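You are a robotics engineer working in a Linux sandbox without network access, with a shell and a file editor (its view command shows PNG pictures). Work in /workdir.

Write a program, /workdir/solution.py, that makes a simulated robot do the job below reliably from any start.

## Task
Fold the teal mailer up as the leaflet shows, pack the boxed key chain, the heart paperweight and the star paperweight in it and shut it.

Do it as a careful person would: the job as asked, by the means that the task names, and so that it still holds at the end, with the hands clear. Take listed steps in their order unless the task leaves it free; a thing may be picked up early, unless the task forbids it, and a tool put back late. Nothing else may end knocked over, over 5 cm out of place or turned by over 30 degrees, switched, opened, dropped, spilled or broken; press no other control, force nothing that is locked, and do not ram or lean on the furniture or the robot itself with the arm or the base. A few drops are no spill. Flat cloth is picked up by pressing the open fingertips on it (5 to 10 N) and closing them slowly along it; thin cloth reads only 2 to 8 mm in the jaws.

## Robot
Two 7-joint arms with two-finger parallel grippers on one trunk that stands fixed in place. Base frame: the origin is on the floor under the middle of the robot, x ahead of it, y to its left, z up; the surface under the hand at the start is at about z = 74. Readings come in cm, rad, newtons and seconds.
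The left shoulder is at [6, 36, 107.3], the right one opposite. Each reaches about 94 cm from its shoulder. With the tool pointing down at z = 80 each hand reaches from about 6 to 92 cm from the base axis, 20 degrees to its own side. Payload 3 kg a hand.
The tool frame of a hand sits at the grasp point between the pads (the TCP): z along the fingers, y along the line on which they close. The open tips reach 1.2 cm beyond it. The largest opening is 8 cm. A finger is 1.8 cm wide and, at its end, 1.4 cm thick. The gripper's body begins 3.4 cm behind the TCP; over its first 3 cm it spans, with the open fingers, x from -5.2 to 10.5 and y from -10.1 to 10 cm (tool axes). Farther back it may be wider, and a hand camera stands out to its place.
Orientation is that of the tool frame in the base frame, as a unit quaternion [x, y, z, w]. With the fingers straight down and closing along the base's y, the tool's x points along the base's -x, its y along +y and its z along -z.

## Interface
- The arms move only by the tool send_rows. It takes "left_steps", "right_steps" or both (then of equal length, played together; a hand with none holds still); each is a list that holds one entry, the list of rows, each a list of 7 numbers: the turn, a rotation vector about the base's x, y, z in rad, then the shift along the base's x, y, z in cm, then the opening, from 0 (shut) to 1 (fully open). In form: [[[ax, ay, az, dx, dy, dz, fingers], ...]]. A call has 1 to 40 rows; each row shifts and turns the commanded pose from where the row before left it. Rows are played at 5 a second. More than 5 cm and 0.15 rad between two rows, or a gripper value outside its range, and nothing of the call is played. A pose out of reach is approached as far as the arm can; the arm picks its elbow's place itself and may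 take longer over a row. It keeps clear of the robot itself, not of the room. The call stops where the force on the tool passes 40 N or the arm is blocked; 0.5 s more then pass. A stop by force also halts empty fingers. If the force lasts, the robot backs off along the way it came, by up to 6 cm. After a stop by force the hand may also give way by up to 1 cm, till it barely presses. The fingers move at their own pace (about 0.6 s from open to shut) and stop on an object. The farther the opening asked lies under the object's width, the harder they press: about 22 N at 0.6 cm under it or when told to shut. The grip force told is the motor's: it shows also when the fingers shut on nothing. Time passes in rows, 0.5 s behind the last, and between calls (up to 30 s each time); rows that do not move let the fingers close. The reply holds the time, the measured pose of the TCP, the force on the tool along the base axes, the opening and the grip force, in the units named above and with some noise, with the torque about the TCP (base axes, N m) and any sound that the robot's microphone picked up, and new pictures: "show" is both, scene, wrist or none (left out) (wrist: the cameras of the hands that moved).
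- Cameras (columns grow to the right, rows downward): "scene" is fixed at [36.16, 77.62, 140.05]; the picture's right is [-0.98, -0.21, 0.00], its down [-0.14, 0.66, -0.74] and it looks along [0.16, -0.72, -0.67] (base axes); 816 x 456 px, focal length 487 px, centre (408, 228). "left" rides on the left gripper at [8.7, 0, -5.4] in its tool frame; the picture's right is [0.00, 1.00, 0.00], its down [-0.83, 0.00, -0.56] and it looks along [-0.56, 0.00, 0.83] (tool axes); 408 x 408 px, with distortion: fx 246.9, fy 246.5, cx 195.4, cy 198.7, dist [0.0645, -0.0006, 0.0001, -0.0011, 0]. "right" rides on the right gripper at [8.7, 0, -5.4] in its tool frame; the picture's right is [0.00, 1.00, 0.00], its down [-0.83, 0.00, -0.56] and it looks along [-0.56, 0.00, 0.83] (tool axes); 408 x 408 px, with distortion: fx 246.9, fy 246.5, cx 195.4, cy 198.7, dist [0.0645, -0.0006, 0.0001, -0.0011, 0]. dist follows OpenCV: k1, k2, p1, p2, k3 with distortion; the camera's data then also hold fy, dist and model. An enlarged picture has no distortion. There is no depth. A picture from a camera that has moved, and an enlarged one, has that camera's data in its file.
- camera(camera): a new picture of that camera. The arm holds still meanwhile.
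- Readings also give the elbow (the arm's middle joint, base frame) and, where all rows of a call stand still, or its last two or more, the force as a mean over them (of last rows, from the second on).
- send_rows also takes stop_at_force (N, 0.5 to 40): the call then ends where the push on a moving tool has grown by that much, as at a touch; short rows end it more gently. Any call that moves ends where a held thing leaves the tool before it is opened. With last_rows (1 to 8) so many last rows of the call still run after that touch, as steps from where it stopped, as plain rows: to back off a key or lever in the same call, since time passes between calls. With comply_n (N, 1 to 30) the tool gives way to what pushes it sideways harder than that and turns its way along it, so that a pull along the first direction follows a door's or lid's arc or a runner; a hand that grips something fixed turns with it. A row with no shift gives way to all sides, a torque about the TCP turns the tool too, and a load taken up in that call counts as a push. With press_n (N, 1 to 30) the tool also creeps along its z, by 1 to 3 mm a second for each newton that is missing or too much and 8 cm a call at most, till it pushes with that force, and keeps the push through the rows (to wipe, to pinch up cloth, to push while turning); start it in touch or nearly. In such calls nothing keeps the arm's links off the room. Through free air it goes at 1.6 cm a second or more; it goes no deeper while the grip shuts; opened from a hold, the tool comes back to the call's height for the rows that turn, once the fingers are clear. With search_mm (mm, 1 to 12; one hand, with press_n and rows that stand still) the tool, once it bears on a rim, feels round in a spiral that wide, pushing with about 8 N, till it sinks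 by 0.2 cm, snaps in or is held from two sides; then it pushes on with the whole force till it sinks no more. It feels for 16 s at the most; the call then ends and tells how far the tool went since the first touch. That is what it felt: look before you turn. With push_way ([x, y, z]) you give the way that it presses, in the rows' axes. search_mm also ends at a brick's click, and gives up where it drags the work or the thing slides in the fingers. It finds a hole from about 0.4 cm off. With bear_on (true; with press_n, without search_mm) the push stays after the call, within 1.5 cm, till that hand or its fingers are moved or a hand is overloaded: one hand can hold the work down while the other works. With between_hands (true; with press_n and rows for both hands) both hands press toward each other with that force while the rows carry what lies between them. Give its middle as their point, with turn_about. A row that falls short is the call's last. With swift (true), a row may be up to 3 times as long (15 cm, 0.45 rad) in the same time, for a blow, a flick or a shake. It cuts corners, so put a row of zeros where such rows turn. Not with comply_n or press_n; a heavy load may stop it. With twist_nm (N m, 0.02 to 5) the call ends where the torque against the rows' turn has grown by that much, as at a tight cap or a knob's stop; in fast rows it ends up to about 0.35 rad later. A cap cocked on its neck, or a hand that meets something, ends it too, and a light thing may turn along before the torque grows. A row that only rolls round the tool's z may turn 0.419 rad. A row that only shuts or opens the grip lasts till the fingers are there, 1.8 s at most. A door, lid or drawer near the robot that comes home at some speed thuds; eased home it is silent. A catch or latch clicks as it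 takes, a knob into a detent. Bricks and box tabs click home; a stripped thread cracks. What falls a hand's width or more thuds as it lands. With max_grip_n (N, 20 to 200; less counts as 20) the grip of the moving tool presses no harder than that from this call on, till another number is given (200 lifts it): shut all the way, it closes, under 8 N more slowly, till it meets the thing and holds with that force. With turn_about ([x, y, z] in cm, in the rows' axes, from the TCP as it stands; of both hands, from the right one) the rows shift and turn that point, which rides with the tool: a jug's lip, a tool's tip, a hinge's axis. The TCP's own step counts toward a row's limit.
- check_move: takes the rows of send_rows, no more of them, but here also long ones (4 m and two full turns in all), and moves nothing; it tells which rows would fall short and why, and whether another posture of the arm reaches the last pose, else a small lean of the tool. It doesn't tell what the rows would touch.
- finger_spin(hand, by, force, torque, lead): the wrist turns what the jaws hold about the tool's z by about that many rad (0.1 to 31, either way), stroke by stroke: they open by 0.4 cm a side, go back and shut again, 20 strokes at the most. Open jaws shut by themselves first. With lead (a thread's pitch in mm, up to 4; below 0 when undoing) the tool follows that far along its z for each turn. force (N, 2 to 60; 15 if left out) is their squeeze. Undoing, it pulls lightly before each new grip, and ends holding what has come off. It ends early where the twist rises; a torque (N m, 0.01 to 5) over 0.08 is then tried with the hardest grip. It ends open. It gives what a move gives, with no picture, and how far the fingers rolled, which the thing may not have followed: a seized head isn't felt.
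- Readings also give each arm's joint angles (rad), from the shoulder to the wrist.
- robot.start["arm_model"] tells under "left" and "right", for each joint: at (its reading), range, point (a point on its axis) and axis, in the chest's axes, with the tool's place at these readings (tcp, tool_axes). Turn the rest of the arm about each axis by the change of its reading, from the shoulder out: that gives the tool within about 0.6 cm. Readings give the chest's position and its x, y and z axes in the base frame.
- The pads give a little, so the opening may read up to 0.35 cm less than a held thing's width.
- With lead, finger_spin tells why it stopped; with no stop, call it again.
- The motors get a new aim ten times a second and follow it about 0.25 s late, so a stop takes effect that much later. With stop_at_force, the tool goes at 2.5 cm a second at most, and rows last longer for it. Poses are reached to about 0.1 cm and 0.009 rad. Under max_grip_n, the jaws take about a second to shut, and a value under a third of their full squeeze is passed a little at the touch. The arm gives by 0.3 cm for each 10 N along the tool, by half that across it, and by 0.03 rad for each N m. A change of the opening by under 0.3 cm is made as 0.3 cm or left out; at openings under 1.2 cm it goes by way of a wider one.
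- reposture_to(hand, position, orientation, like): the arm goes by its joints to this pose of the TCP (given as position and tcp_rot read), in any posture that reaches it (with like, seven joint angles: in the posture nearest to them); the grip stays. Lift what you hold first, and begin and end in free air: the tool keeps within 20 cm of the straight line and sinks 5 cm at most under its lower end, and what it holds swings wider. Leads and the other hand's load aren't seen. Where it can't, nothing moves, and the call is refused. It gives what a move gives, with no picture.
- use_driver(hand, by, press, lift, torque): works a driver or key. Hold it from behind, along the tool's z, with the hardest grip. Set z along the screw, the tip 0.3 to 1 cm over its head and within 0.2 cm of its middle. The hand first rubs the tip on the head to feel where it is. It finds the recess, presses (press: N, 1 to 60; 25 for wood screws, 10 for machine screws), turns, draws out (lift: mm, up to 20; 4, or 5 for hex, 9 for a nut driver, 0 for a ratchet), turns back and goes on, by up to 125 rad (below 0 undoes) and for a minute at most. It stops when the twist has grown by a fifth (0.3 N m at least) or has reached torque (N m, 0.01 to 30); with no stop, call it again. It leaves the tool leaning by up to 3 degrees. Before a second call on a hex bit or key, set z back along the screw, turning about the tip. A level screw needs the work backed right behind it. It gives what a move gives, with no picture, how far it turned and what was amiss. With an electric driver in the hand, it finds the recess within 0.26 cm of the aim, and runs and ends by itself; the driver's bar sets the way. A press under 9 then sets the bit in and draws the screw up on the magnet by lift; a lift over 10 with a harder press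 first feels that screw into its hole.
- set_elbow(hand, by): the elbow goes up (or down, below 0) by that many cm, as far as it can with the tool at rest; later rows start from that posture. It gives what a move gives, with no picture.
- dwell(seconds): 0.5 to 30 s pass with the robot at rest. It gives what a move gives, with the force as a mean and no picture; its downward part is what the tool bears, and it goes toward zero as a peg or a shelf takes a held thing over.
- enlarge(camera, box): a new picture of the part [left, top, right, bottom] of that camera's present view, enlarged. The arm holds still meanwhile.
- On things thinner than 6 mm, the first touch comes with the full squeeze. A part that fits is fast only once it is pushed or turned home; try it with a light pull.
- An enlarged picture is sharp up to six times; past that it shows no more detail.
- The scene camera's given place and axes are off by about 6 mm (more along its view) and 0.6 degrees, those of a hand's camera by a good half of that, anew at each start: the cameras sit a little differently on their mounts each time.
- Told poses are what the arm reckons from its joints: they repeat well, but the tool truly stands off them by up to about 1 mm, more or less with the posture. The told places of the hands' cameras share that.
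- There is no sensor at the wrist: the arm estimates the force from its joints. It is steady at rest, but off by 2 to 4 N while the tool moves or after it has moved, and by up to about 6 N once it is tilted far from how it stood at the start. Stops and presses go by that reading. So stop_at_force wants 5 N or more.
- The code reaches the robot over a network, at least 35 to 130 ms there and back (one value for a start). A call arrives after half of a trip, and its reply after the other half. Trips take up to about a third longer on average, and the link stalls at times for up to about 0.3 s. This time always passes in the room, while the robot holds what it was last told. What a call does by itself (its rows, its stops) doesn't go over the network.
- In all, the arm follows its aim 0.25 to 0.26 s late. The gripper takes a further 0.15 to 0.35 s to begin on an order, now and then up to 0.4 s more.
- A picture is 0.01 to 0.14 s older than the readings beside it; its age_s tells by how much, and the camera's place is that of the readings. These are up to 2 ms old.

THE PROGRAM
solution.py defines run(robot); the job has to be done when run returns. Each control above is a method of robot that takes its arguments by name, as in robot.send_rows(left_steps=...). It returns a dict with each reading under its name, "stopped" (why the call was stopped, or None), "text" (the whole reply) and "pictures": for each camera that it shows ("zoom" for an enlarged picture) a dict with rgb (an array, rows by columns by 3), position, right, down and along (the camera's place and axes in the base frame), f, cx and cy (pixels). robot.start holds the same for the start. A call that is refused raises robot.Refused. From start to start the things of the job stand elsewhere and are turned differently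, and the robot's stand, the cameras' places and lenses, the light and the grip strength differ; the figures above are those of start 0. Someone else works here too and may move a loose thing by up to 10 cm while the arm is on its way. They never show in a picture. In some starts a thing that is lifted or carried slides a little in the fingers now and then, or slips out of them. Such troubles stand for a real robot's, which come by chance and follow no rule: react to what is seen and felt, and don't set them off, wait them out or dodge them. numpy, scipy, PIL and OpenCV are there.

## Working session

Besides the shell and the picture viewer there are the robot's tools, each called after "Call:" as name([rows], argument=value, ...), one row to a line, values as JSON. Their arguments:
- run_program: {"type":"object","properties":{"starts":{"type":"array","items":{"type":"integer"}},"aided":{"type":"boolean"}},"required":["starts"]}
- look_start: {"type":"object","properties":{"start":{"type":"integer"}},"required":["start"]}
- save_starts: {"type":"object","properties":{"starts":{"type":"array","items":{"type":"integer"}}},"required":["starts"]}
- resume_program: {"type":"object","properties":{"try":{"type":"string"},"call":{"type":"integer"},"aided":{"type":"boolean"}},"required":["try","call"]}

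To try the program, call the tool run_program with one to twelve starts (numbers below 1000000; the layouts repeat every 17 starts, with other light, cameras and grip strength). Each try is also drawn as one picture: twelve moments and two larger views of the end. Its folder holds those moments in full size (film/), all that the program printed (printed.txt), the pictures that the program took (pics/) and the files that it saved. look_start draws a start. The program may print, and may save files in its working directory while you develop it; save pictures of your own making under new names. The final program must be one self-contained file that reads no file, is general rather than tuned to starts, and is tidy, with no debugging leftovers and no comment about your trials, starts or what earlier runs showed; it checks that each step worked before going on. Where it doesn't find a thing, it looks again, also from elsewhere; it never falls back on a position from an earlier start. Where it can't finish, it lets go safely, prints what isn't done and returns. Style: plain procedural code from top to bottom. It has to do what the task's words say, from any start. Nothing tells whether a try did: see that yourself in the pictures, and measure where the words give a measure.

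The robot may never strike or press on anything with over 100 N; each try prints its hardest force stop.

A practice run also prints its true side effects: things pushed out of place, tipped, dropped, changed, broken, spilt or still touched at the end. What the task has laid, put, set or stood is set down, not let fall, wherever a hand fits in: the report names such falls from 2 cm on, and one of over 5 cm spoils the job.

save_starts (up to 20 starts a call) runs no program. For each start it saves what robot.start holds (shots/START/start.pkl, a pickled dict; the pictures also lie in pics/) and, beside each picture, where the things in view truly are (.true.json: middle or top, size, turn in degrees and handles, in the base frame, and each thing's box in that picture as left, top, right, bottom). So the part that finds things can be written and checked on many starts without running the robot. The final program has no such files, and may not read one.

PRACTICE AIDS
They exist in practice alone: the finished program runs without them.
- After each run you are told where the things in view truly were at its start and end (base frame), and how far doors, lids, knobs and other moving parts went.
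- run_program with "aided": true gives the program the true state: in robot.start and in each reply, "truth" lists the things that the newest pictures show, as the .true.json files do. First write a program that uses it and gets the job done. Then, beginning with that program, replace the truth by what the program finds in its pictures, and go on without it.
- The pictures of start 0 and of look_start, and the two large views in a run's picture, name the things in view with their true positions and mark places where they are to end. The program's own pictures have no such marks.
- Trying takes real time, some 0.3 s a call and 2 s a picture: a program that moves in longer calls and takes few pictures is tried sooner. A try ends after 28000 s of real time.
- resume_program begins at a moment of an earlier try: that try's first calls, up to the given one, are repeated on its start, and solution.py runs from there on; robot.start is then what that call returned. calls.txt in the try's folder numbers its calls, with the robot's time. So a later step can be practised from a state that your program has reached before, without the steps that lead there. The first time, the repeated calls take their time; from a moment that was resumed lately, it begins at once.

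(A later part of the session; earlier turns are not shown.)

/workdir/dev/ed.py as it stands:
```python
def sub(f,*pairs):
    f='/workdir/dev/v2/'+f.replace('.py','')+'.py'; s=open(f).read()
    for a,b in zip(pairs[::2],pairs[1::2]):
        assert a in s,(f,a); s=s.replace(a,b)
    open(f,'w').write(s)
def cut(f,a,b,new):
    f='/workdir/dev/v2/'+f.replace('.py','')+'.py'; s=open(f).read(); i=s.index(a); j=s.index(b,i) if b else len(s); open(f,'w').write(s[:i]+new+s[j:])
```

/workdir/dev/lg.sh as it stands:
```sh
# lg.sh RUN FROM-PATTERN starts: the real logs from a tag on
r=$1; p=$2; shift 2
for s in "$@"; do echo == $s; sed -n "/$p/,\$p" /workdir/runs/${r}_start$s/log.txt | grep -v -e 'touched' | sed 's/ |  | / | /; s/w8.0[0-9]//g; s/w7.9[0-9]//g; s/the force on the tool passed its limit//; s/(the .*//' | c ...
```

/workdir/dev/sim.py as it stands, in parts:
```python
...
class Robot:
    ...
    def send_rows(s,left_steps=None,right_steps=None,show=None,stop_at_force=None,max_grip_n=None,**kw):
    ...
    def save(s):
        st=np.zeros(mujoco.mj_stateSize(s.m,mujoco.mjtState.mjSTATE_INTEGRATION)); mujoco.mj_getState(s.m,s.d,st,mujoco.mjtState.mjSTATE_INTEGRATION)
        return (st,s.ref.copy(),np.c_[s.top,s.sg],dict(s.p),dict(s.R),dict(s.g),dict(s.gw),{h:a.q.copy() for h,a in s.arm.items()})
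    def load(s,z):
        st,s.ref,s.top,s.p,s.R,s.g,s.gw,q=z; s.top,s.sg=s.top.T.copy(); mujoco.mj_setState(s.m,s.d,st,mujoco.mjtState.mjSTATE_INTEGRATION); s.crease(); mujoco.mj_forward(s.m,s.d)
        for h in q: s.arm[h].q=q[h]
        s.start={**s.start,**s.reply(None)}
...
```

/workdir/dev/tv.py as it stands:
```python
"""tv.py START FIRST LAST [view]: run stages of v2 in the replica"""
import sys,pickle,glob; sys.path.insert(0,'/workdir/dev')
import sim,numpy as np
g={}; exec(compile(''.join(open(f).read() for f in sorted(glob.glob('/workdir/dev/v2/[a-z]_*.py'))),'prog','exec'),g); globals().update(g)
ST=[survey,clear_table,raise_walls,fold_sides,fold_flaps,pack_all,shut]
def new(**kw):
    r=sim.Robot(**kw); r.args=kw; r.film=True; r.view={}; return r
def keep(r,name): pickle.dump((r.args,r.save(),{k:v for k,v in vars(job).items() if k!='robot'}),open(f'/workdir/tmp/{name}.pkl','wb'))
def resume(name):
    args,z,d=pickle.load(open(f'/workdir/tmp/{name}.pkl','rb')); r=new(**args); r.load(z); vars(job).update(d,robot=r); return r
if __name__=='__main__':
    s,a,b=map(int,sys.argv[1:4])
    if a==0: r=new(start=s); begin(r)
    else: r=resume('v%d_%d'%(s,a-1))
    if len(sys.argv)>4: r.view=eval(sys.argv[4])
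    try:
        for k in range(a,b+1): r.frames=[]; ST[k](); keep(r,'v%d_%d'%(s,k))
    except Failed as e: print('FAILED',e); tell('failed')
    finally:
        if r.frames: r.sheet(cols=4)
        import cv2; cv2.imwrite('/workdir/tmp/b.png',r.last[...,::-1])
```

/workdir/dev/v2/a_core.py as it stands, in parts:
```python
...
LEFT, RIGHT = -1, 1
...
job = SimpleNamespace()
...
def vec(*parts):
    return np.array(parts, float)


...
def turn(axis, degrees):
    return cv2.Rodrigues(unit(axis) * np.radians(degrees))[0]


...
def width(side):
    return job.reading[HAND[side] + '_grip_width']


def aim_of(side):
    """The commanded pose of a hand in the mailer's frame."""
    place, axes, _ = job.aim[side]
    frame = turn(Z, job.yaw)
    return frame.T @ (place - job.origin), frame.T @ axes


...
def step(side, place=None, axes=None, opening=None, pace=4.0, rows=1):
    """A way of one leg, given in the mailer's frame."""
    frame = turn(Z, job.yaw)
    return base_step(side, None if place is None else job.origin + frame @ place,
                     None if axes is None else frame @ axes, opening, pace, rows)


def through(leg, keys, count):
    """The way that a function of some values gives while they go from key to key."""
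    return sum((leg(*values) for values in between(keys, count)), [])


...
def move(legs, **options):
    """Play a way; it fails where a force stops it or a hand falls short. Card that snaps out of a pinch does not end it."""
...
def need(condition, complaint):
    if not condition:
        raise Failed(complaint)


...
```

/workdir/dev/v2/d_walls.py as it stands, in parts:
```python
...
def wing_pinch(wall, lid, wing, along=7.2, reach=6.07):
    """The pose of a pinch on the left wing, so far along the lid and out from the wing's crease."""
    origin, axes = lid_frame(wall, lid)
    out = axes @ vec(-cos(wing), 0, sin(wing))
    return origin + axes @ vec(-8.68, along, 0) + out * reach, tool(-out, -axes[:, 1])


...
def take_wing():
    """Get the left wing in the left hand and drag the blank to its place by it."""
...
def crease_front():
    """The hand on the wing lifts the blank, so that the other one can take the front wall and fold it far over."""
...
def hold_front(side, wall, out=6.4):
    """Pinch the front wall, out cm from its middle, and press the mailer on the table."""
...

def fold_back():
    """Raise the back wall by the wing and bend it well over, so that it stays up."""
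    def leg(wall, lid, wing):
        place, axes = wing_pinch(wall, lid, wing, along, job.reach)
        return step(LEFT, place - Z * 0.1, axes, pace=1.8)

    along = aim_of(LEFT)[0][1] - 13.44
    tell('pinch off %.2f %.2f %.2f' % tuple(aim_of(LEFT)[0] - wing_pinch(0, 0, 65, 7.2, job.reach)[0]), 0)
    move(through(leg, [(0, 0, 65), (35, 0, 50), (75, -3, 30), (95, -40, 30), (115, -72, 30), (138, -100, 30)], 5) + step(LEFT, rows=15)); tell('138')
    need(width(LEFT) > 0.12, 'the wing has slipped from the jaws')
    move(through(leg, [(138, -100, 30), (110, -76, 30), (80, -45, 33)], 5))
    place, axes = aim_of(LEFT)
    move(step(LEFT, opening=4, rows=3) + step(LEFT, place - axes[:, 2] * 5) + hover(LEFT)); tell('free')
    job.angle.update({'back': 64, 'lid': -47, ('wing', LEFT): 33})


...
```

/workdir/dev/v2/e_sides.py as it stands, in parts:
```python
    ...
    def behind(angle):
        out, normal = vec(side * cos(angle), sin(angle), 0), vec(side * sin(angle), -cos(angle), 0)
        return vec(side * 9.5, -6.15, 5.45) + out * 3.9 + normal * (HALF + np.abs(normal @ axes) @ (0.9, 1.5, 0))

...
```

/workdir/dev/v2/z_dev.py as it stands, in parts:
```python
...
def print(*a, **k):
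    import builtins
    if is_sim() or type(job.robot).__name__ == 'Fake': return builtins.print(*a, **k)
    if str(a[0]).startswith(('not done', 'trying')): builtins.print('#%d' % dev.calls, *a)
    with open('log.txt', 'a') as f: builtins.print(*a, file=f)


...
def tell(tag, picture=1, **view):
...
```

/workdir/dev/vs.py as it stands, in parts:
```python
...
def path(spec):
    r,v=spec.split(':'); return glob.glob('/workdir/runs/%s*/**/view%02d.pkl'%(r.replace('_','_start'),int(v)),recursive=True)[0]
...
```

```bash
cd /workdir; sh dev/lg.sh 052 hook 17 27
```

```text
== 17
#74 123 hook: d 0.0,0.3,0.4 -1/1 | lw84 | L -1,0,-2 w0.22 R -0,0,-1  
    stopped in row 6 (left hand): the force on the tool changed by as much as was asked; the commanded pose now lies on the row's line, as far along a
#77 125 reach 6.27: d -0.1,0.3,0.2 -1/0 | L -1,1,-0 w0.22 R -1,0,-1  
#80 128 drag: d -0.2,0.3,0.2 -1/0 | lw64 | L -1,2,-0 w0.22 R -0,0,0  
  v18 q0.99 d 0.4,0.2,0.2 -0/0 lw65/64
#85 137 lowered: d 0.5,0.3,1.4 -0/7 | B3 lid3 | L -2,2,-1 w0.22 R -1,-1,-1 w4.00 
#87 138 pinched: d 0.5,0.5,0.2 1/1 | B1 F48 lid1 | L -2,5,1 w0.22 R -0,-2,2 w0.29 
#96 155 held: d 0.7,0.6,0.1 1/0 | lfe-68 F160 rfe-68 | L -1,5,0 w0.22 R -1,-2,11 w2.99 
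  v19 q0.95 d -0.0,0.3,0.1 0/0 F261/93 lfe-27/? rfe-36/-33
#101 165 holds: d -0.0,0.2,0.2 0/0 | lfe-33 F86 rfe-33 | L 0,0,-1 w0.22 R 3,0,14 w0.29 
#101 165 pinch off 0.02 -0.14 0.00: d -0.0,0.2,0.2 0/0 | L 0,0,-1 w0.22 R 3,0,14 w0.29 
#104 176 138: d -0.1,-0.2,0.1 1/0 | B134 lw28 lid-96 | L -7,1,7 w0.25 R 1,-3,13 w0.29 
#107 182 free: d -0.1,-0.1,0.2 0/0 | B63 lw37 lid-47 | L -0,2,-0 w4.03 R -0,-1,11 w0.29 
  v20 q0.88 d 0.1,0.0,0.2 -0/0 B63/63 lid-47/-47 lw37/37 lfe-32/-33 lbe1/0
#114 192 holds: d 0.2,-0.0,0.2 0/0 | B60 | L -0,-1,-1  R -1,-2,11 w0.29 
  v21 q0.90 d 0.0,0.0,0.2 -0/0 B60/60 lid-48/-48
#119 203 ear in: d -0.1,-0.1,0.2 1/0 | lfe159 | L -1,2,-0 w0.00 R -2,0,4 w0.29 
#121 205 ear free: d 0.0,-0.0,0.2 0/0 | lfe90 | L -1,1,-2 w0.00 R -0,-1,10 w0.29 
#123 211 ear 65: d 0.0,-0.0,0.2 0/0 | lbe60 B78 lid-49 | L -4,2,-2 w0.00 R 1,-2,9 w0.29 
#125 214 ear round: d 0.0,0.1,0.2 0/0 | lbe116 B53 | L -4,2,-1 w5.51 R -2,-1,10 w0.29 
#128 218 ear squeezed: d 0.0,-0.0,0.1 0/0 | lbe172 B85 lid-52 | L -2,0,12 w0.65 R 0,-1,9 w0.29 
#131 230 ear 65: d 0.1,0.2,0.2 1/0 | rbe70 | L -2,0,13 w0.61 R -1,3,1 w0.00 
#133 232 ear round: d 0.2,0.3,0.2 2/0 | rbe122 | L -2,1,12 w0.61 R -1,-2,1 w5.47 
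#136 237 ear squeezed: d 0.1,0.2,0.2 1/0 | rbe172 | L -1,1,12 w0.61 R 1,2,11 w0.65 
  v22 q0.95 d 0.1,0.0,0.2 -1/0 lid-50/-51 lfe90/89
#144 249 lifted: d 0.0,-0.1,2.9 -2/21 | lbe103 B90 lid-51 rfe-28 | L -1,2,-0 w6.52 R -0,-2,1 w0.58 
#147 253 down: d -0.1,0.5,0.2 -1/0 | lo15 lt7 B87 li6 | L -2,2,-1 w6.52 R 0,-2,17 w0.58 
#149 258 upright: d -0.1,0.6,0.2 -2/0 | lo90 lt9 | L -2,-0,-1 w6.52 R -4,2,17 w0.58 
#151 261 let go: d -0.1,0.6,0.2 -2/0 | lo45 lt1 li1 rw2 | L -0,1,-1 w3.31 R -2,1,16 w0.58 
#154 267 180: d -0.1,0.6,0.1 -2/0 | lo85 lt84 li15 | L -1,2,3 w3.31 R 1,-0,15 w0.58 
#157 269 down: d -0.1,0.6,0.1 -2/0 | lo90 lbe93 lt99 li47 lfe92 | L -4,1,8 w3.42 R -0,0,15 w0.58 
#159 272 w 0.9: d 0.0,0.6,0.1 -2/0 | lbe90 lt76 li95 lfe90 | L 2,-2,8 w1.48 R 1,1,15 w0.58 
    stopped in row 4 (left hand):  at 40 N 
not done: stopped in row 4 (left hand):  at 40 N 
#161 274 FAILED: d 0.1,0.7,0.1 -2/0 | lt70 li105 | L -3,-0,2 w1.22 R 2,0,5 w0.58 
== 27
#87 144 hook: d 0.1,0.1,0.9 0/4 | lw82 rbe2 | L 3,2,-0 w0.27 R 0,-1,-1  
    stopped in row 12 (left hand): the force on the tool changed by as much as was asked; the commanded pose now lies on the row's line, as far along 
#90 147 reach 5.36: d 0.2,0.1,0.2 0/0 | L 2,2,1 w0.27 R 1,-1,-0  
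#93 151 drag: d -0.1,-0.1,0.2 0/0 | lw65 | L 1,2,1 w0.27 R 1,0,-1  
  v19 q1.00 d -0.1,0.0,0.2 -0/0 lw65/65
#98 159 lowered: d -0.2,0.0,1.6 -0/7 | B3 lid4 | L 1,1,1 w0.27 R 0,-3,-2 w3.98 
#100 161 pinched: d -0.1,-0.2,0.7 -0/4 | F45 lid-0 | L 1,-1,2 w0.27 R -1,1,-2 w0.25 
#109 178 held: d -0.1,0.5,0.1 1/0 | F160 B1 lfe-68 rfe-68 | L 0,8,-0 w0.27 R -0,-4,9 w3.02 
  v20 q0.99 d -0.2,0.1,0.2 -1/0 F162/? lfe-119/? rfe-48/-34
#114 188 holds: d -0.2,0.1,0.2 -1/0 | F87 lfe-34 rfe-34 | L 3,1,1 w0.27 R 2,-1,9 w0.28 
#114 188 pinch off 0.11 0.23 0.00: d -0.2,0.1,0.2 -1/0 | L 3,1,1 w0.27 R 2,-1,9 w0.28 
#117 198 138: d -0.3,-0.2,0.1 0/0 | F88 lw30 B134 lid-96 rbe0 | L -2,3,9 w0.27 R 3,-5,8 w0.28 
#120 204 free: d -0.2,-0.1,0.2 0/0 | lw38 B62 lid-47 | L 1,2,1 w3.96 R 1,-3,7 w0.27 
  v21 q0.87 d -0.2,-0.0,0.1 -0/0 B61/62 lid-45/-47 lw38/? lfe-364/-34 lbe-2/0
#127 214 holds: d -0.1,0.0,0.2 0/0 | B59 lid-49 | L 3,2,-1  R 2,-2,10 w0.28 
  v22 q0.90 d -0.2,-0.1,0.2 -0/0 B60/59 lid-49/-49
#132 226 ear in: d -0.1,0.1,0.2 0/0 | F87 lfe163 | L 2,1,2 w0.00 R 2,-3,9 w0.28 
#134 228 ear free: d -0.2,0.1,0.2 0/0 | lfe91 | L 1,2,0 w0.00 R 1,-3,9 w0.28 
#136 234 ear 65: d -0.2,0.1,0.2 0/0 | lbe64 B79 | L 0,2,0 w0.00 R 1,-2,8 w0.28 
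#138 236 ear round: d -0.1,0.1,0.1 -1/0 | lbe117 B54 | L -1,-0,0 w5.46 R -0,-2,10 w0.28 
#141 241 ear squeezed: d -0.2,0.0,0.1 0/0 | lbe172 B87 lid-51 | L -2,-0,16 w0.60 R 2,-1,9 w0.28 
#144 252 ear 65: d -0.1,0.1,0.2 1/0 | rbe66 | L -2,1,17 w0.59 R 2,1,1 w0.00 
#146 254 ear round: d 0.0,0.2,0.2 1/0 | rbe120 | L -2,2,17 w0.59 R 4,0,-1 w5.47 
#149 260 ear squeezed: d -0.1,0.1,0.2 1/0 | rbe172 | L -2,1,17 w0.59 R 3,-1,9 w0.59 
  v23 q0.96 d -0.2,-0.1,0.2 -1/0 lid-50/-51 lfe90/91
#157 272 lifted: d -0.3,-0.2,2.8 -2/22 | lbe103 rfe-32 | L 3,1,1 w6.45 R 1,0,-2 w0.55 
#160 276 down: d -0.3,0.4,0.2 -2/0 | lo15 lt7 li7 | L 1,3,-1 w6.47 R 4,-4,17 w0.55 
#162 281 upright: d -0.3,0.5,0.2 -2/0 | lo90 lt10 li9 | L -1,2,2 w6.47 R 3,-2,17 w0.55 
#164 284 let go: d -0.3,0.5,0.2 -2/0 | lo45 lt1 li1 | L 2,1,1 w3.26 R 2,-1,17 w0.55 
#167 290 180: d -0.3,0.5,0.1 -2/0 | lo85 lt85 li15 | L 4,2,6 w3.28 R 4,-3,19 w0.55 
#170 292 down: d -0.3,0.5,0.1 -2/0 | lbe93 lo90 lt99 li47 lfe93 | L -6,3,10 w3.40 R 1,-1,16 w0.55 
#172 295 w 0.9: d -0.1,0.6,0.1 -2/0 | lbe90 lt76 li94 lfe90 | L 6,1,11 w1.48 R 4,-1,17 w0.56 
#174 296 pressed: d -0.1,0.6,0.1 -2/0 | L 2,-8,37 w1.53 R 3,0,16 w0.56 
    stopped in row 5 (left hand):  at 40 N 
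not done: stopped in row 5 (left hand):  at 40 N 
#176 298 FAILED: d -0.1,0.6,0.2 -2/0 | lt82 li86 | L 1,0,6 w2.52 R 2,0,1 w0.55 
```

```bash
cd /workdir; grep -A12 -h 'let go' runs/050_start2[15]/log.txt | cut -c1-130 | grep -v '^--' | head -40; grep -n "GRIP\|STIFF" dev/sim.py | cut -c1-260
```

```text
#159 288 let go: d -0.1,0.6,0.2 -2/0 | lo45 lt1 li1 | L -2,1,-3 w3.29 R 2,-4,18 w0.56 
#162 294 180: d -0.1,0.6,0.1 -2/0 | lo86 lt86 li17 | L 0,2,2 w3.32 R 1,-3,17 w0.56 
#165 297 down: d 0.1,0.6,0.1 -2/0 | lo90 lbe93 lt99 li51 | L -1,2,2 w3.29 R 4,-1,18 w0.56 
    heard: click, click / stopped in row 9 (left hand): the held thing left the tool; the commanded pose is now the measured one
not done: stopped in row 9 (left hand): the held thing left the tool; the commanded pose is now the measured one
#167 301 FAILED: d 0.1,0.6,0.2 -1/0 | lbe90 lt80 li100 | L -1,2,-1 w0.93 R 0,-1,-0 w0.56 
#166 306 let go: d -0.0,0.5,0.2 -2/0 | lo45 lt1 li1 | L 0,1,0 w3.30 R 1,-0,16 w0.57 
#169 312 180: d -0.0,0.6,0.1 -3/0 | lo86 rw1 lt84 li17 | L -1,-2,4 w3.30 R 1,-3,17 w0.57 
#172 315 down: d 0.1,0.6,0.1 -2/0 | lfe94 lo90 lbe93 lt99 li50 | L -8,0,9 w3.33 R 1,-2,17 w0.57 
#174 319 w 0.9: d 0.3,0.6,0.1 -2/0 | lfe90 lbe90 lt80 li100 | L -1,1,6 w0.97 R 3,-1,17 w0.57 
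#176 320 pressed: d 0.3,0.6,0.1 -2/0 | lt88 li92 | L -5,-3,24 w1.00 R 2,1,16 w0.57 
#178 325 off: d 0.2,0.6,0.2 -2/0 |  | L -1,1,1 w2.50 R 2,0,16 w0.57 
  v25 q0.93 d -0.1,-0.0,0.2 -0/0 lo91/90 lid-43/-45 lw32/?
#183 334 holds: d -0.1,0.3,0.1 -1/0 | F87 li90 | L 4,3,10 w0.28 R -1,-2,17 w0.60 
  v26 q0.95 d 0.0,-0.1,0.2 0/0 lid-43/-45 rfe-32/-30 rbe162/104
#189 350 ear in: d 0.0,0.3,0.2 0/0 | rbe104 rfe164 | L -4,-1,15 w0.28 R -0,2,-0 w0.00 
#191 352 ear free: d 0.0,0.2,0.2 0/0 | rfe92 | L -2,3,8 w0.28 R -1,1,-1 w0.00 
#194 356 lifted: d 0.0,0.7,2.9 0/23 | F90 ro-2 | L -1,0,-0 w0.28 R -1,0,1 w6.50 
#197 361 down: d 0.0,0.1,0.3 1/2 | ro15 rt7 ri6 | L -3,-5,18 w0.28 R 1,1,-2 w6.50 
#201 369 let go: d 0.0,0.1,0.3 1/1 | ro45 rt1 ri1 | L -1,0,19 w0.28 R -0,-0,-1 w3.27 
#204 375 180: d -0.1,0.1,0.2 1/0 | ro85 rt87 ri11 | L -4,-3,25 w0.28 R -1,3,3 w3.30 
#207 377 down: d 0.0,0.1,0.2 0/0 | rbe93 ro90 rt99 ri49 | L -3,-3,22 w0.28 R -2,0,3 w3.30 
    stopped in row 9 (right hand): the held thing left the tool; the commanded pose is now the measured one
not done: stopped in row 9 (right hand): the held thing left the tool; the commanded pose is now the measured one
#209 380 FAILED: d -0.1,0.1,0.2 0/0 | rbe90 rfe90 rt69 ri109 | L -0,-2,1 w0.28 R -1,0,0 w1.23 
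68:    def __init__(s,start=16,pose=None,mu=.55,grip=float(os.environ.get('GRIP',32)),items=True,stiff=float(os.environ.get('STIFF',1)),spots=None):
```

```bash
cd /workdir; ls runs/052_start27/pics | grep scene | tail -7 | tr '\n' ' '; python - <<'EOF'
from PIL import Image
import glob
fs=sorted(glob.glob('runs/052_start27/pics/*scene.png'))[-5:-1]
W=Image.new('RGB',(1000,720))
for k,f in enumerate(fs):
    W.paste(Image.open(f).crop((270,130,470,274)).resize((500,360),Image.LANCZOS),(k%2*500,k//2*360))
W.save('tmp/a.png')
EOF
```

```text
194_scene.png 196_scene.json 196_scene.png 198_scene.json 198_scene.png 200_scene.json 200_scene.png 
```

View /workdir/tmp/a.png

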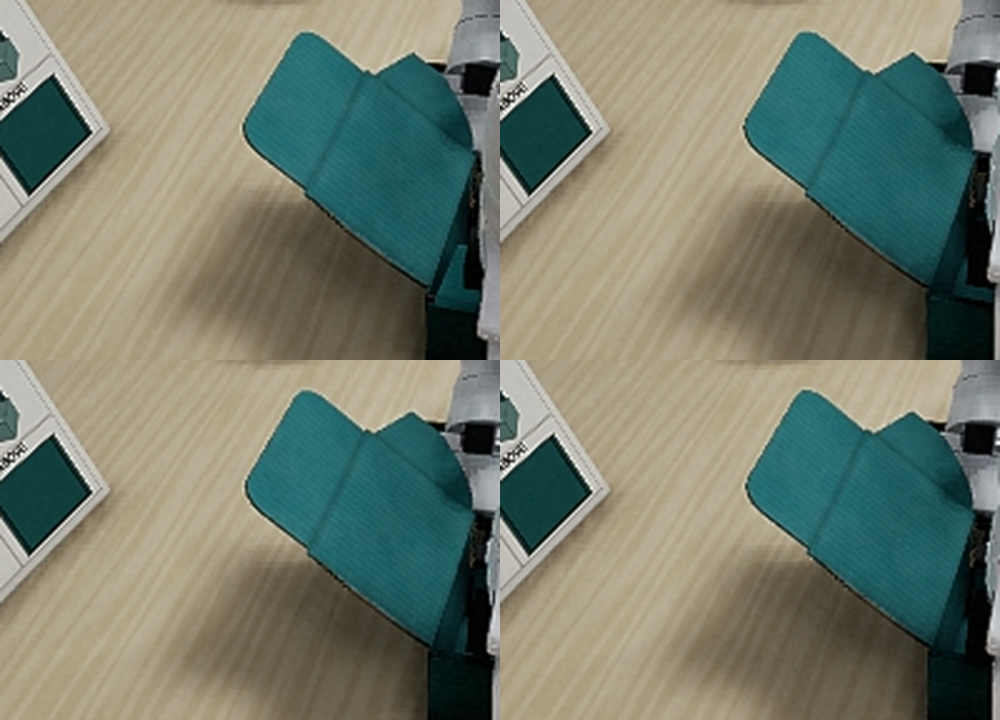

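```bash
cd /workdir; grep -n -i heard runs/050_start25/log.txt runs/050_start21/log.txt | cut -c1-200; for r in 044 045 046 047 048; do echo == $r; grep -i -B4 -A5 'click' runs/${r}_start16/printed.txt | cut -c1-170 | head -24; done
```

```text
runs/050_start21/log.txt:59:    heard: click, click / stopped in row 9 (left hand): the held thing left the tool; the commanded pose is now the measured one
== 044
== 045
[-9.3  -1.15  4.52]
#3 166 0.9: d 0.1,0.0,0.1 0/0 | rbe172 li102 lo90 lfe90 lt78 lbe90 B87 F86 lid-52 lw34 | L 2,-2,6 w0.97 R -1,0,18 w0.56 
    heard: click, click
#6 167 4.4 is 4.69: d 0.1,0.0,0.1 0/0 | li100 lt80 | L 3,-3,8 w0.97 R 1,-0,17 w0.56 
#9 168 4.2 is 4.51: d 0.1,0.0,0.1 0/0 |  | L 2,-3,9 w0.99 R 1,-1,17 w0.56 
#12 169 4.0 is 4.34: d 0.1,0.0,0.1 0/0 |  | L 2,-2,9 w0.99 R 1,-1,17 w0.56 
#15 170 3.8 is 4.30: d 0.1,0.0,0.1 0/0 |  | L 1,-3,12 w0.97 R 2,-1,17 w0.56 
#18 172 3.6 is 4.28: d 0.1,0.0,0.1 0/0 |  | L 1,-5,18 w0.97 R 1,-0,16 w0.56 
== 046
#4 225 180: d 0.0,0.0,0.2 0/0 | rt88 ro84 ri12 | L 0,-1,14 w0.29 R 0,2,4 w3.29 
#6 226 240: d 0.0,0.0,0.1 0/0 | ro90 rbe97 ri35 | L 0,-1,14 w0.29 R 4,-0,5 w3.35 
#8 227 down: d 0.0,0.0,0.1 0/0 | rbe93 ri48 | L 1,-1,14 w0.29 R 3,1,5 w3.33 
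#10 230 w 0.9: d 0.0,0.0,0.1 0/0 | rbe90 ri105 | L -1,-2,13 w0.29 R 2,0,5 w0.94 
    heard: click, click
#12 232 pressed: d -0.0,0.1,0.1 0/0 | ri99 | L -2,-0,12 w0.29 R 8,-5,23 w0.92 
#14 236 off: d 0.0,0.0,0.3 0/1 | ri95 | L -1,-1,9 w0.29 R 1,1,-1 w2.52 
#17 243 wing pinched: d 0.0,0.0,0.2 0/0 | rt84 rw7 lid-50 | L -1,0,9 w0.29 R -1,-1,0 w0.25 
#19 248 wing 98: d -0.0,0.1,0.2 0/0 | B90 rw91 | L -1,-1,9 w0.29 R 3,2,1 w0.25 
#21 251 wing free: d 0.0,0.0,0.3 0/1 | rw47 lid-52 | L -2,-2,9 w0.29 R -0,0,-1 w2.95 
== 047
== 048
```

```bash
cd /workdir/dev; cat > tb.py <<'EOF'
"""tb.py START: fold_back only, from a checkpoint, under several disturbances"""
from tv import *
import os
s=int(sys.argv[1])
if not os.path.exists('/workdir/tmp/fb%d.pkl'%s) or len(sys.argv)>2:
    r=resume('v%d_1'%s); r.film=False; take_wing(); crease_front(); hold_front(RIGHT,87,-3); keep(r,'fb%d'%s)
for grip,dy,dz in ((32,0,0),(18,0,0),(32,-.3,0),(18,-.3,0),(18,.3,0),(12,-.2,0)):
    args,z,d=pickle.load(open('/workdir/tmp/fb%d.pkl'%s,'rb')); r=new(**dict(args,grip=grip)); r.load(z); vars(job).update(d,robot=r); r.film=False
    job.origin=job.origin+turn(Z,job.yaw)@vec(0,dy,dz); print('--',grip,dy)
    try: fold_back()
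    except Failed as e: print('FAILED',e); tell('f')
EOF
OMP_NUM_THREADS=1 timeout 500 python tb.py 3 | grep -A30 -e '^--' | grep -v 'pinch off' | cut -c1-150
```

```text
-- 32 0
#74 215 138: d -0.0,-0.1,0.1 0/0 | B137 lid-99 lfe-32 lbe-3 lw29 rfe-32 rbe-3 | L -1,1,4 w0.27 R -0,-1,11 w0.27 
#76 221 free: d -0.0,-0.1,0.2 0/0 | B71 lid-52 lbe-0 lw37 rbe-0 | L 0,0,0 w4.00 R -0,-1,10 w0.27 
-- 18 0
#78 215 138: d -0.0,-0.1,0.1 0/0 | B19 lid0 lw46 | L 0,0,0 w-0.21 R 1,-1,9 w0.28 
FAILED the wing has slipped from the jaws
#78 215 f: d -0.0,-0.1,0.1 0/0 |  | L 0,0,0 w-0.21 R 1,-1,9 w0.28 
-- 32 -0.3
#80 215 138: d -0.1,0.2,0.1 0/0 | B137 lid-98 lw30 | L -1,2,3 w0.27 R -0,-1,11 w0.27 
#82 221 free: d -0.1,0.2,0.2 0/0 | B71 lid-51 lw37 | L 0,0,0 w4.00 R -0,-1,10 w0.27 
-- 18 -0.3
#84 215 138: d -0.0,0.2,0.1 -0/0 | B25 lid-2 lw42 | L 0,0,0 w-0.21 R 0,-1,9 w0.28 
FAILED the wing has slipped from the jaws
#84 215 f: d -0.0,0.2,0.1 -0/0 |  | L 0,0,0 w-0.21 R 0,-1,9 w0.28 
-- 18 0.3
#86 215 138: d -0.1,-0.4,0.1 0/0 | B17 lid1 lw46 | L 0,0,0 w-0.21 R 0,-1,9 w0.28 
FAILED the wing has slipped from the jaws
#86 215 f: d -0.1,-0.4,0.1 0/0 |  | L 0,0,0 w-0.21 R 0,-1,9 w0.28 
-- 12 -0.2
#88 215 138: d -0.0,0.1,0.1 0/0 | B21 lw43 | L 0,0,0 w-0.15 R -0,-1,9 w0.28 
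FAILED the wing has slipped from the jaws
#88 215 f: d -0.0,0.1,0.1 0/0 |  | L 0,0,0 w-0.15 R -0,-1,9 w0.28 
```

```bash
cd /workdir/dev; python - <<'EOF'
from ed import *
cut('d_walls','def fold_back():','''    need(width(LEFT) > 0.12, 'the wing has slipped''','''def fold_back():
    """Raise the back wall by the wing and bend it well over, so that it stays up, while the lid stays behind."""
    def leg(wall, lid, wing, pull=0, twist=0):
        """Pull keeps wall and lid taut; twist turns the hand ahead of the lid."""
        place, axes = wing_pinch(wall, lid, wing, along + pull, job.reach)
        return step(LEFT, place, turn(X, -twist) @ axes, pace=1.8)

    along = aim_of(LEFT)[0][1] - 13.44
    KEYS = eval(__import__('os').environ['KEYS'])
    for a, b in zip(KEYS, KEYS[1:]):
        move(through(leg, [a, b], 5)); tell(str(b), 0)
    move(step(LEFT, rows=15)); tell('138')
''')
s=open('tb.py').read()
s=s.replace("((32,0,0),(18,0,0),(32,-.3,0),(18,-.3,0),(18,.3,0),(12,-.2,0))","eval(os.environ['CASES'])")
open('tb.py','w').write(s)
EOF
export OMP_NUM_THREADS=1; CASES="(18,0,0),(12,0,0)" KEYS="(0,0,65,0,0),(35,0,50,.3,0),(60,0,30,.3,0),(88,0,30,.3,0),(52,0,30,.3,10),(65,-30,30,0,8),(90,-60,30,0,4),(115,-78,30,0,0),(138,-100,30,0,0)" timeout 500 python tb.py 3 | cut -c1-150
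```

```text
-- 18 0
#1 207 (35, 0, 50, 0.3, 0): d -0.0,-0.1,0.8 0/6 | F93 B17 lid14 lfe-33 lw50 rfe-33 | L 1,4,1 w0.28 R -0,-1,13 w0.28 
#2 208 (60, 0, 30, 0.3, 0): d -0.1,-0.0,0.4 0/2 | F89 B53 lid7 lw31 | L 0,2,1 w0.28 R -0,-1,12 w0.28 
#3 210 (88, 0, 30, 0.3, 0): d -0.1,-0.0,0.3 0/1 | B84 lid4 | L 1,1,1 w0.28 R -0,-1,12 w0.28 
#4 213 (52, 0, 30, 0.3, 10): d -0.1,-0.0,0.2 0/0 | F87 B58 lid-14 | L -0,2,0 w0.28 R -0,-1,11 w0.28 
#5 214 (65, -30, 30, 0, 8): d -0.1,-0.0,0.1 0/0 | B62 lid-26 | L -1,4,1 w0.44 R -0,-1,11 w0.28 
#6 216 (90, -60, 30, 0, 4): d -0.1,-0.0,0.1 0/0 | B89 lid-58 | L -1,3,2 w0.32 R -0,-1,11 w0.28 
#7 217 (115, -78, 30, 0, 0): d -0.1,-0.0,0.1 0/0 | B114 lid-75 lfe-32 rfe-32 | L -2,2,4 w0.28 R -0,-1,10 w0.28 
#8 219 (138, -100, 30, 0, 0): d -0.1,-0.0,0.1 0/0 | B137 lid-98 | L -1,1,4 w0.28 R -0,-1,10 w0.28 
#9 223 138: d -0.1,-0.0,0.1 0/0 | lbe-2 rbe-2 | L -1,1,4 w0.28 R -0,-1,9 w0.28 
#11 228 free: d -0.1,-0.0,0.1 0/0 | B71 lid-51 lbe-0 lw37 rbe-0 | L 0,0,0 w4.00 R -0,-1,8 w0.28 
-- 12 0
#12 207 (35, 0, 50, 0.3, 0): d -0.0,-0.1,0.8 0/6 | F93 B17 lid14 lfe-33 lw50 rfe-33 | L 1,4,1 w0.28 R -0,-1,12 w0.28 
#13 208 (60, 0, 30, 0.3, 0): d -0.0,-0.0,0.4 0/2 | F90 B52 lid7 lw31 | L 0,2,1 w0.29 R -0,-1,12 w0.28 
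#14 210 (88, 0, 30, 0.3, 0): d -0.1,-0.0,0.3 0/1 | B84 lid4 | L 1,1,1 w0.28 R -0,-1,11 w0.28 
#15 213 (52, 0, 30, 0.3, 10): d -0.1,-0.0,0.2 0/0 | F87 B57 lid-12 | L -0,2,0 w0.32 R -0,-1,11 w0.28 
#16 214 (65, -30, 30, 0, 8): d -0.1,-0.0,0.2 0/0 | lid-15 | L -1,3,0 w0.62 R -0,-1,10 w0.28 
#17 216 (90, -60, 30, 0, 4): d -0.1,-0.0,0.1 0/0 | B61 lid-5 lw29 | L -5,6,9 w1.13 R -0,-1,10 w0.28 
#18 217 (115, -78, 30, 0, 0): d -0.1,-0.0,0.2 0/0 | B64 lid16 lfe-32 lw34 rfe-32 | L 0,4,11 w1.79 R -0,-1,10 w0.28 
#19 219 (138, -100, 30, 0, 0): d -0.0,-0.0,0.1 0/0 | B12 lid-1 lw42 | L 0,-0,-0 w-0.15 R -0,-1,8 w0.28 
#20 223 138: d -0.0,-0.0,0.1 0/0 | B22 | L 0,0,0 w-0.15 R -0,-1,8 w0.28 
FAILED the wing has slipped from the jaws
#20 223 f: d -0.0,-0.0,0.1 0/0 |  | L 0,0,0 w-0.15 R -0,-1,8 w0.28 
```

```bash
cd /workdir; grep -l max_grip_n runs/*/solution.py | tr '\n' ' '; python - <<'EOF'
import pickle,glob
for d in sorted(glob.glob('runs/05[012]_start*')):
    out=[]
    for f in sorted(glob.glob(d+'/view*.pkl')):
        side,pic,reading,state,fresh,calls=pickle.load(open(f,'rb')) if False else (None,)*6
        break
EOF
cd dev; python - <<'EOF'
import pickle,glob,types
for d in sorted(glob.glob('../runs/05[012]_start*')):
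    out=[]
    for f in sorted(glob.glob(d+'/view*.pkl')):
        side,pic,reading,state,fresh,calls=pickle.load(open(f,'rb'))
        if 0.15<reading['left_grip_width']<0.4: out.append('%.0f@%.2f'%(reading['left_gripper_force'],reading['left_grip_width']))
    print(d[-11:],out)
EOF
```

```text
050_start20 ['37@0.26']
050_start21 ['36@0.22']
050_start25 ['42@0.25', '41@0.28']
050_start31 ['31@0.27']
051_start20 ['38@0.22']
051_start21 ['36@0.25']
051_start23 ['27@0.26']
051_start25 ['41@0.25']
051_start26 ['36@0.27']
051_start31 ['31@0.24']
052_start17 ['33@0.22', '32@0.22']
052_start18 ['21@0.24', '21@0.24']
052_start19 ['29@0.28', '29@0.28']
052_start22 ['28@0.28', '28@0.28']
052_start24 ['29@0.24', '29@0.24']
052_start27 ['35@0.27', '35@0.27']
```

```bash
cd /workdir; cat > solution.py <<'EOF'
def run(robot):
    def go(f, n=8, **k):
        r = robot.send_rows(left_steps=[[[0, 0, 0, 0, 0, 0, f]] * n], **k)
        print(f, k, r['left_grip_width'], r['left_gripper_force'], r['time_s'])
    go(0); go(0.3); go(0, 12, max_grip_n=70); go(0.3); go(0, max_grip_n=200)
EOF
```

```text
(no output)
```

Call:
run_program(starts=[18], aided=true)

```text
start 18: the program ran to its end; ended at 14 s after 5 calls; force stops 0; side effects: none; picture: runs/053_start18/film.png
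truly, at the start (base frame, cm): teal mailer middle [51.5, 18.1, 74.1], turned -8.0 degrees; boxed key chain middle [46.5, -13.8, 74.8], turned -92.0 degrees; teal mailer inside top [51.6, 18.5, 74.3], turned -8.0 degrees; heart paperweight middle [61.6, -6.4, 74.8], turned 138.0 degrees; star paperweight middle [37.0, -19.1, 74.8], turned -179.0 degrees; teal mailer back wall middle [52.9, 27.8, 74.1], turned to -0.0 degrees (shut 90.0, open 0.0); teal mailer right front ear middle [62.3, 6.9, 74.1], turned to -0.0 degrees (shut 90.0, open 0.0); teal mailer left back ear middle [40.7, 29.4, 74.1], turned to 0.0 degrees (shut 90.0, open 0.0); teal mailer lid middle [54.2, 37.4, 74.1], turned to -0.0 degrees (shut 90.0, open 0.0); teal mailer left outer wall middle [38.1, 20.0, 74.1], turned to -0.0 degrees (shut 90.0, open 0.0); teal mailer right back ear middle [65.0, 26.0, 74.1], turned to 0.0 degrees (shut 90.0, open 0.0); teal mailer left lid wing middle [42.9, 39.0, 74.1], turned to 0.0 degrees (shut 90.0, open 0.0); blue t-shirt middle [76.3, -46.1, 76.2], its own corners (two of the hem, then the upper outer ends) [[75.7, -43.0, 74.1], [73.8, -45.3, 74.2], [79.0, -51.1, 74.1], [67.6, -44.5, 74.6]], the middle of its top edge [84.3, -44.8, 75.2], 25% lying open; teal mailer left wall top middle [34.2, 20.6, 74.1], turned to 0.0 degrees (shut 90.0, open 0.0); teal mailer front wall middle [50.2, 8.4, 74.1], turned to 0.0 degrees (shut 90.0, open 0.0); teal mailer right outer wall middle [64.9, 16.3, 74.1], turned to 0.0 degrees (shut 90.0, open 0.0)
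truly, at the end (base frame, cm): teal mailer middle [51.5, 18.1, 74.1], turned -8.0 degrees; boxed key chain middle [46.5, -13.8, 74.8], turned -92.0 degrees; teal mailer inside top [51.6, 18.5, 74.3], turned -8.0 degrees; heart paperweight middle [61.6, -6.4, 74.8], turned 138.0 degrees; star paperweight middle [37.0, -19.1, 74.8], turned -179.0 degrees; teal mailer back wall middle [52.9, 27.8, 74.1], turned to -0.0 degrees (shut 90.0, open 0.0); teal mailer right front ear middle [62.3, 6.9, 74.1], turned to -0.0 degrees (shut 90.0, open 0.0); teal mailer left back ear middle [40.7, 29.4, 74.1], turned to 0.0 degrees (shut 90.0, open 0.0); teal mailer lid middle [54.2, 37.4, 74.1], turned to -0.0 degrees (shut 90.0, open 0.0); teal mailer left outer wall middle [38.1, 20.0, 74.1], turned to -0.0 degrees (shut 90.0, open 0.0); teal mailer right back ear middle [65.0, 26.0, 74.1], turned to 0.0 degrees (shut 90.0, open 0.0); teal mailer left lid wing middle [42.9, 39.0, 74.1], turned to 0.0 degrees (shut 90.0, open 0.0); blue t-shirt middle [76.3, -46.1, 76.2], its own corners (two of the hem, then the upper outer ends) [[75.7, -43.0, 74.1], [73.8, -45.3, 74.2], [79.0, -51.1, 74.1], [67.6, -44.5, 74.6]], the middle of its top edge [84.3, -44.8, 75.2], 25% lying open; teal mailer left wall top middle [34.2, 20.6, 74.1], turned to 0.0 degrees (shut 90.0, open 0.0); teal mailer front wall middle [50.2, 8.4, 74.1], turned to 0.0 degrees (shut 90.0, open 0.0); teal mailer right outer wall middle [64.9, 16.3, 74.1], turned to 0.0 degrees (shut 90.0, open 0.0)
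truly, parts that move: teal mailer back wall turns from 90 (shut) to 0 (open) degrees: -0 at the start, -0 to -0 on the way, -0 at the end; teal mailer right front ear turns from 90 (shut) to 0 (open) degrees: -0 at the start, -0 to -0 on the way, -0 at the end; teal mailer left back ear turns from 90 (shut) to 0 (open) degrees: 0 at the start, 0 to 0 on the way, 0 at the end; teal mailer lid turns from 90 (shut) to 0 (open) degrees: -0 at the start, -0 to -0 on the way, -0 at the end; teal mailer left outer wall turns from 90 (shut) to 0 (open) degrees: -0 at the start, -0 to -0 on the way, -0 at the end; teal mailer right back ear turns from 90 (shut) to 0 (open) degrees: 0 at the start, 0 to 0 on the way, 0 at the end; teal mailer left lid wing turns from 90 (shut) to 0 (open) degrees: 0 at the start, 0 to 0 on the way, 0 at the end; teal mailer left wall top turns from 90 (shut) to 0 (open) degrees: 0 at the start, 0 to 0 on the way, 0 at the end
0 {} 0.0 16.0 2.8
0.3 {} 2.4 0.0 5.4
0 {'max_grip_n': 70} 0.0 15.9 8.8
0.3 {} 2.4 0.0 11.5
0 {'max_grip_n': 200} 0.0 16.2 14.1
```

```bash
cd /workdir/dev; grep -n "grip" sim.py | cut -c1-330 | head; export OMP_NUM_THREADS=1; CASES="(21,0,0),(24,0,0),(27,0,0)" KEYS="(0,0,65,0,0),(35,0,50,0,0),(75,-3,30,0,0),(95,-40,30,0,0),(115,-72,30,0,0),(138,-100,30,0,0)" timeout 500 python tb.py 3 | grep -e '^--' -e '(95' -e ' 138:' | cut -c1-150
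```

```text
68:    def __init__(s,start=16,pose=None,mu=.55,grip=float(os.environ.get('GRIP',32)),items=True,stiff=float(os.environ.get('STIFF',1)),spots=None):
91:                act+=f'<position name="{h} {k}" joint="{h} {k}" kp="4800" kv="60" forcerange="-{grip} {grip}"/>'
163:            r[h+'_grip_width']=round(float(d.joint(h+' a').qpos[0]+d.joint(h+' b').qpos[0])*100,2); r[h+'_gripper_force']=round(float(abs(d.actuator_force[s.ai[h]].mean())),1); r[h+'_joint angles']=[round(float(x),3) for x in a.q]
170:    def send_rows(s,left_steps=None,right_steps=None,show=None,stop_at_force=None,max_grip_n=None,**kw):
-- 21 0
#3 211 (95, -40, 30, 0, 0): d -0.1,-0.1,0.1 0/0 | B85 lid-22 | L -0,4,7 w0.41 R -0,-1,12 w0.28 
#6 218 138: d -0.1,-0.1,0.1 0/0 | lfe-32 lbe-2 rfe-32 rbe-2 | L -1,1,4 w0.28 R -0,-1,10 w0.28 
-- 24 0
#11 211 (95, -40, 30, 0, 0): d -0.1,-0.1,0.1 0/0 | B87 lid-27 | L -0,4,6 w0.33 R -0,-1,12 w0.28 
#14 218 138: d -0.1,-0.1,0.1 0/0 | lfe-32 rfe-32 | L -1,1,4 w0.28 R -0,-1,10 w0.28 
-- 27 0
#19 211 (95, -40, 30, 0, 0): d -0.1,-0.1,0.1 0/0 | B89 lid-30 | L -0,4,6 w0.28 R -0,-1,12 w0.28 
#22 218 138: d -0.1,-0.1,0.1 0/0 | lfe-32 rfe-32 | L -1,1,4 w0.27 R -0,-1,10 w0.28 
```

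```bash
cd /workdir/dev; export OMP_NUM_THREADS=1; (CASES="(12,0,0),(9,0,0)" KEYS="(0,0,65,0,0),(35,0,50,.2,0),(60,0,30,.2,0),(88,0,30,.2,0),(28,0,45,.2,10),(32,-25,45,0,8),(42,-50,42,0,4),(70,-65,30,0,0),(110,-80,30,0,0),(138,-100,30,0,0)" timeout 500 python tb.py 3 | cut -c1-150)
```

```text
-- 12 0
#1 207 (35, 0, 50, 0.2, 0): d -0.0,-0.1,0.8 0/6 | F93 B18 lid14 lfe-33 lw50 rfe-33 | L 0,4,1 w0.28 R -0,-1,12 w0.28 
#2 208 (60, 0, 30, 0.2, 0): d -0.0,-0.0,0.3 0/2 | F89 B53 lid7 lw31 | L 0,2,1 w0.29 R -0,-1,12 w0.28 
#3 210 (88, 0, 30, 0.2, 0): d -0.1,-0.0,0.2 0/1 | B84 lid4 | L 1,1,1 w0.28 R -0,-1,11 w0.28 
#4 213 (28, 0, 45, 0.2, 10): d -0.1,-0.0,0.1 0/0 | F87 B32 lid-9 lw46 | L -1,3,1 w0.34 R -0,-1,11 w0.28 
#5 214 (32, -25, 45, 0, 8): d -0.1,-0.0,0.2 0/1 | B27 lid-19 | L -1,2,-1 w0.45 R -0,-1,10 w0.28 
#6 216 (42, -50, 42, 0, 4): d -0.1,-0.0,0.1 0/0 | lid-21 lw42 | L -3,5,1 w0.64 R -0,-1,10 w0.28 
#7 217 (70, -65, 30, 0, 0): d -0.0,-0.1,0.1 0/0 | B38 lid-3 lfe-32 lw28 rfe-32 | L -4,10,8 w1.11 R 1,-2,9 w0.28 
#8 219 (110, -80, 30, 0, 0): d -0.0,-0.1,0.2 0/0 | B66 lid6 | L -2,6,14 w1.58 R 1,-2,8 w0.28 
#9 221 (138, -100, 30, 0, 0): d -0.0,-0.1,0.1 0/0 | B20 lid-5 lw41 | L 0,0,0 w-0.15 R 0,-2,6 w0.28 
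#10 224 138: d -0.0,-0.1,0.1 0/0 |  | L 0,0,0 w-0.15 R 0,-2,5 w0.28 
FAILED the wing has slipped from the jaws
#10 224 f: d -0.0,-0.1,0.1 0/0 |  | L 0,0,0 w-0.15 R 0,-2,5 w0.28 
-- 9 0
#11 207 (35, 0, 50, 0.2, 0): d -0.0,-0.1,0.8 0/6 | F93 B17 lid15 lfe-33 lw51 rfe-33 | L -0,4,1 w0.29 R -0,-1,9 w0.29 
#12 208 (60, 0, 30, 0.2, 0): d -0.1,-0.1,0.5 0/3 | F90 B50 lid11 lw31 | L -0,2,1 w0.34 R -0,-1,8 w0.29 
#13 210 (88, 0, 30, 0.2, 0): d -0.1,-0.1,0.3 0/1 | F89 B83 lid6 | L 0,1,1 w0.30 R -0,-1,8 w0.29 
#14 213 (28, 0, 45, 0.2, 10): d -0.1,-0.1,0.1 0/0 | B31 lid-8 lw46 | L -1,2,0 w0.37 R -0,-1,7 w0.29 
#15 214 (32, -25, 45, 0, 8): d -0.0,-0.1,0.3 0/2 | B23 lid-14 | L -1,1,-1 w0.50 R 0,-1,7 w0.29 
#16 216 (42, -50, 42, 0, 4): d -0.0,-0.1,0.2 0/0 | lw42 | L -2,2,-0 w0.72 R 0,-1,7 w0.29 
#17 217 (70, -65, 30, 0, 0): d 0.0,-0.2,0.1 0/0 | B35 lid3 lfe-32 lw28 rfe-32 | L -3,8,6 w1.25 R 1,-2,6 w0.29 
#18 219 (110, -80, 30, 0, 0): d 0.0,-0.2,0.2 0/0 | B57 lid18 lw34 | L 1,4,9 w1.93 R -0,-2,7 w0.29 
#19 221 (138, -100, 30, 0, 0): d -0.0,-0.1,0.1 0/0 | B16 lid0 lw43 | L 0,0,0 w-0.13 R 1,-2,4 w0.29 
#20 224 138: d -0.0,-0.1,0.1 0/0 |  | L 0,0,0 w-0.13 R 1,-2,3 w0.29 
FAILED the wing has slipped from the jaws
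#20 224 f: d -0.0,-0.1,0.1 0/0 |  | L 0,0,0 w-0.13 R 1,-2,3 w0.29 
```

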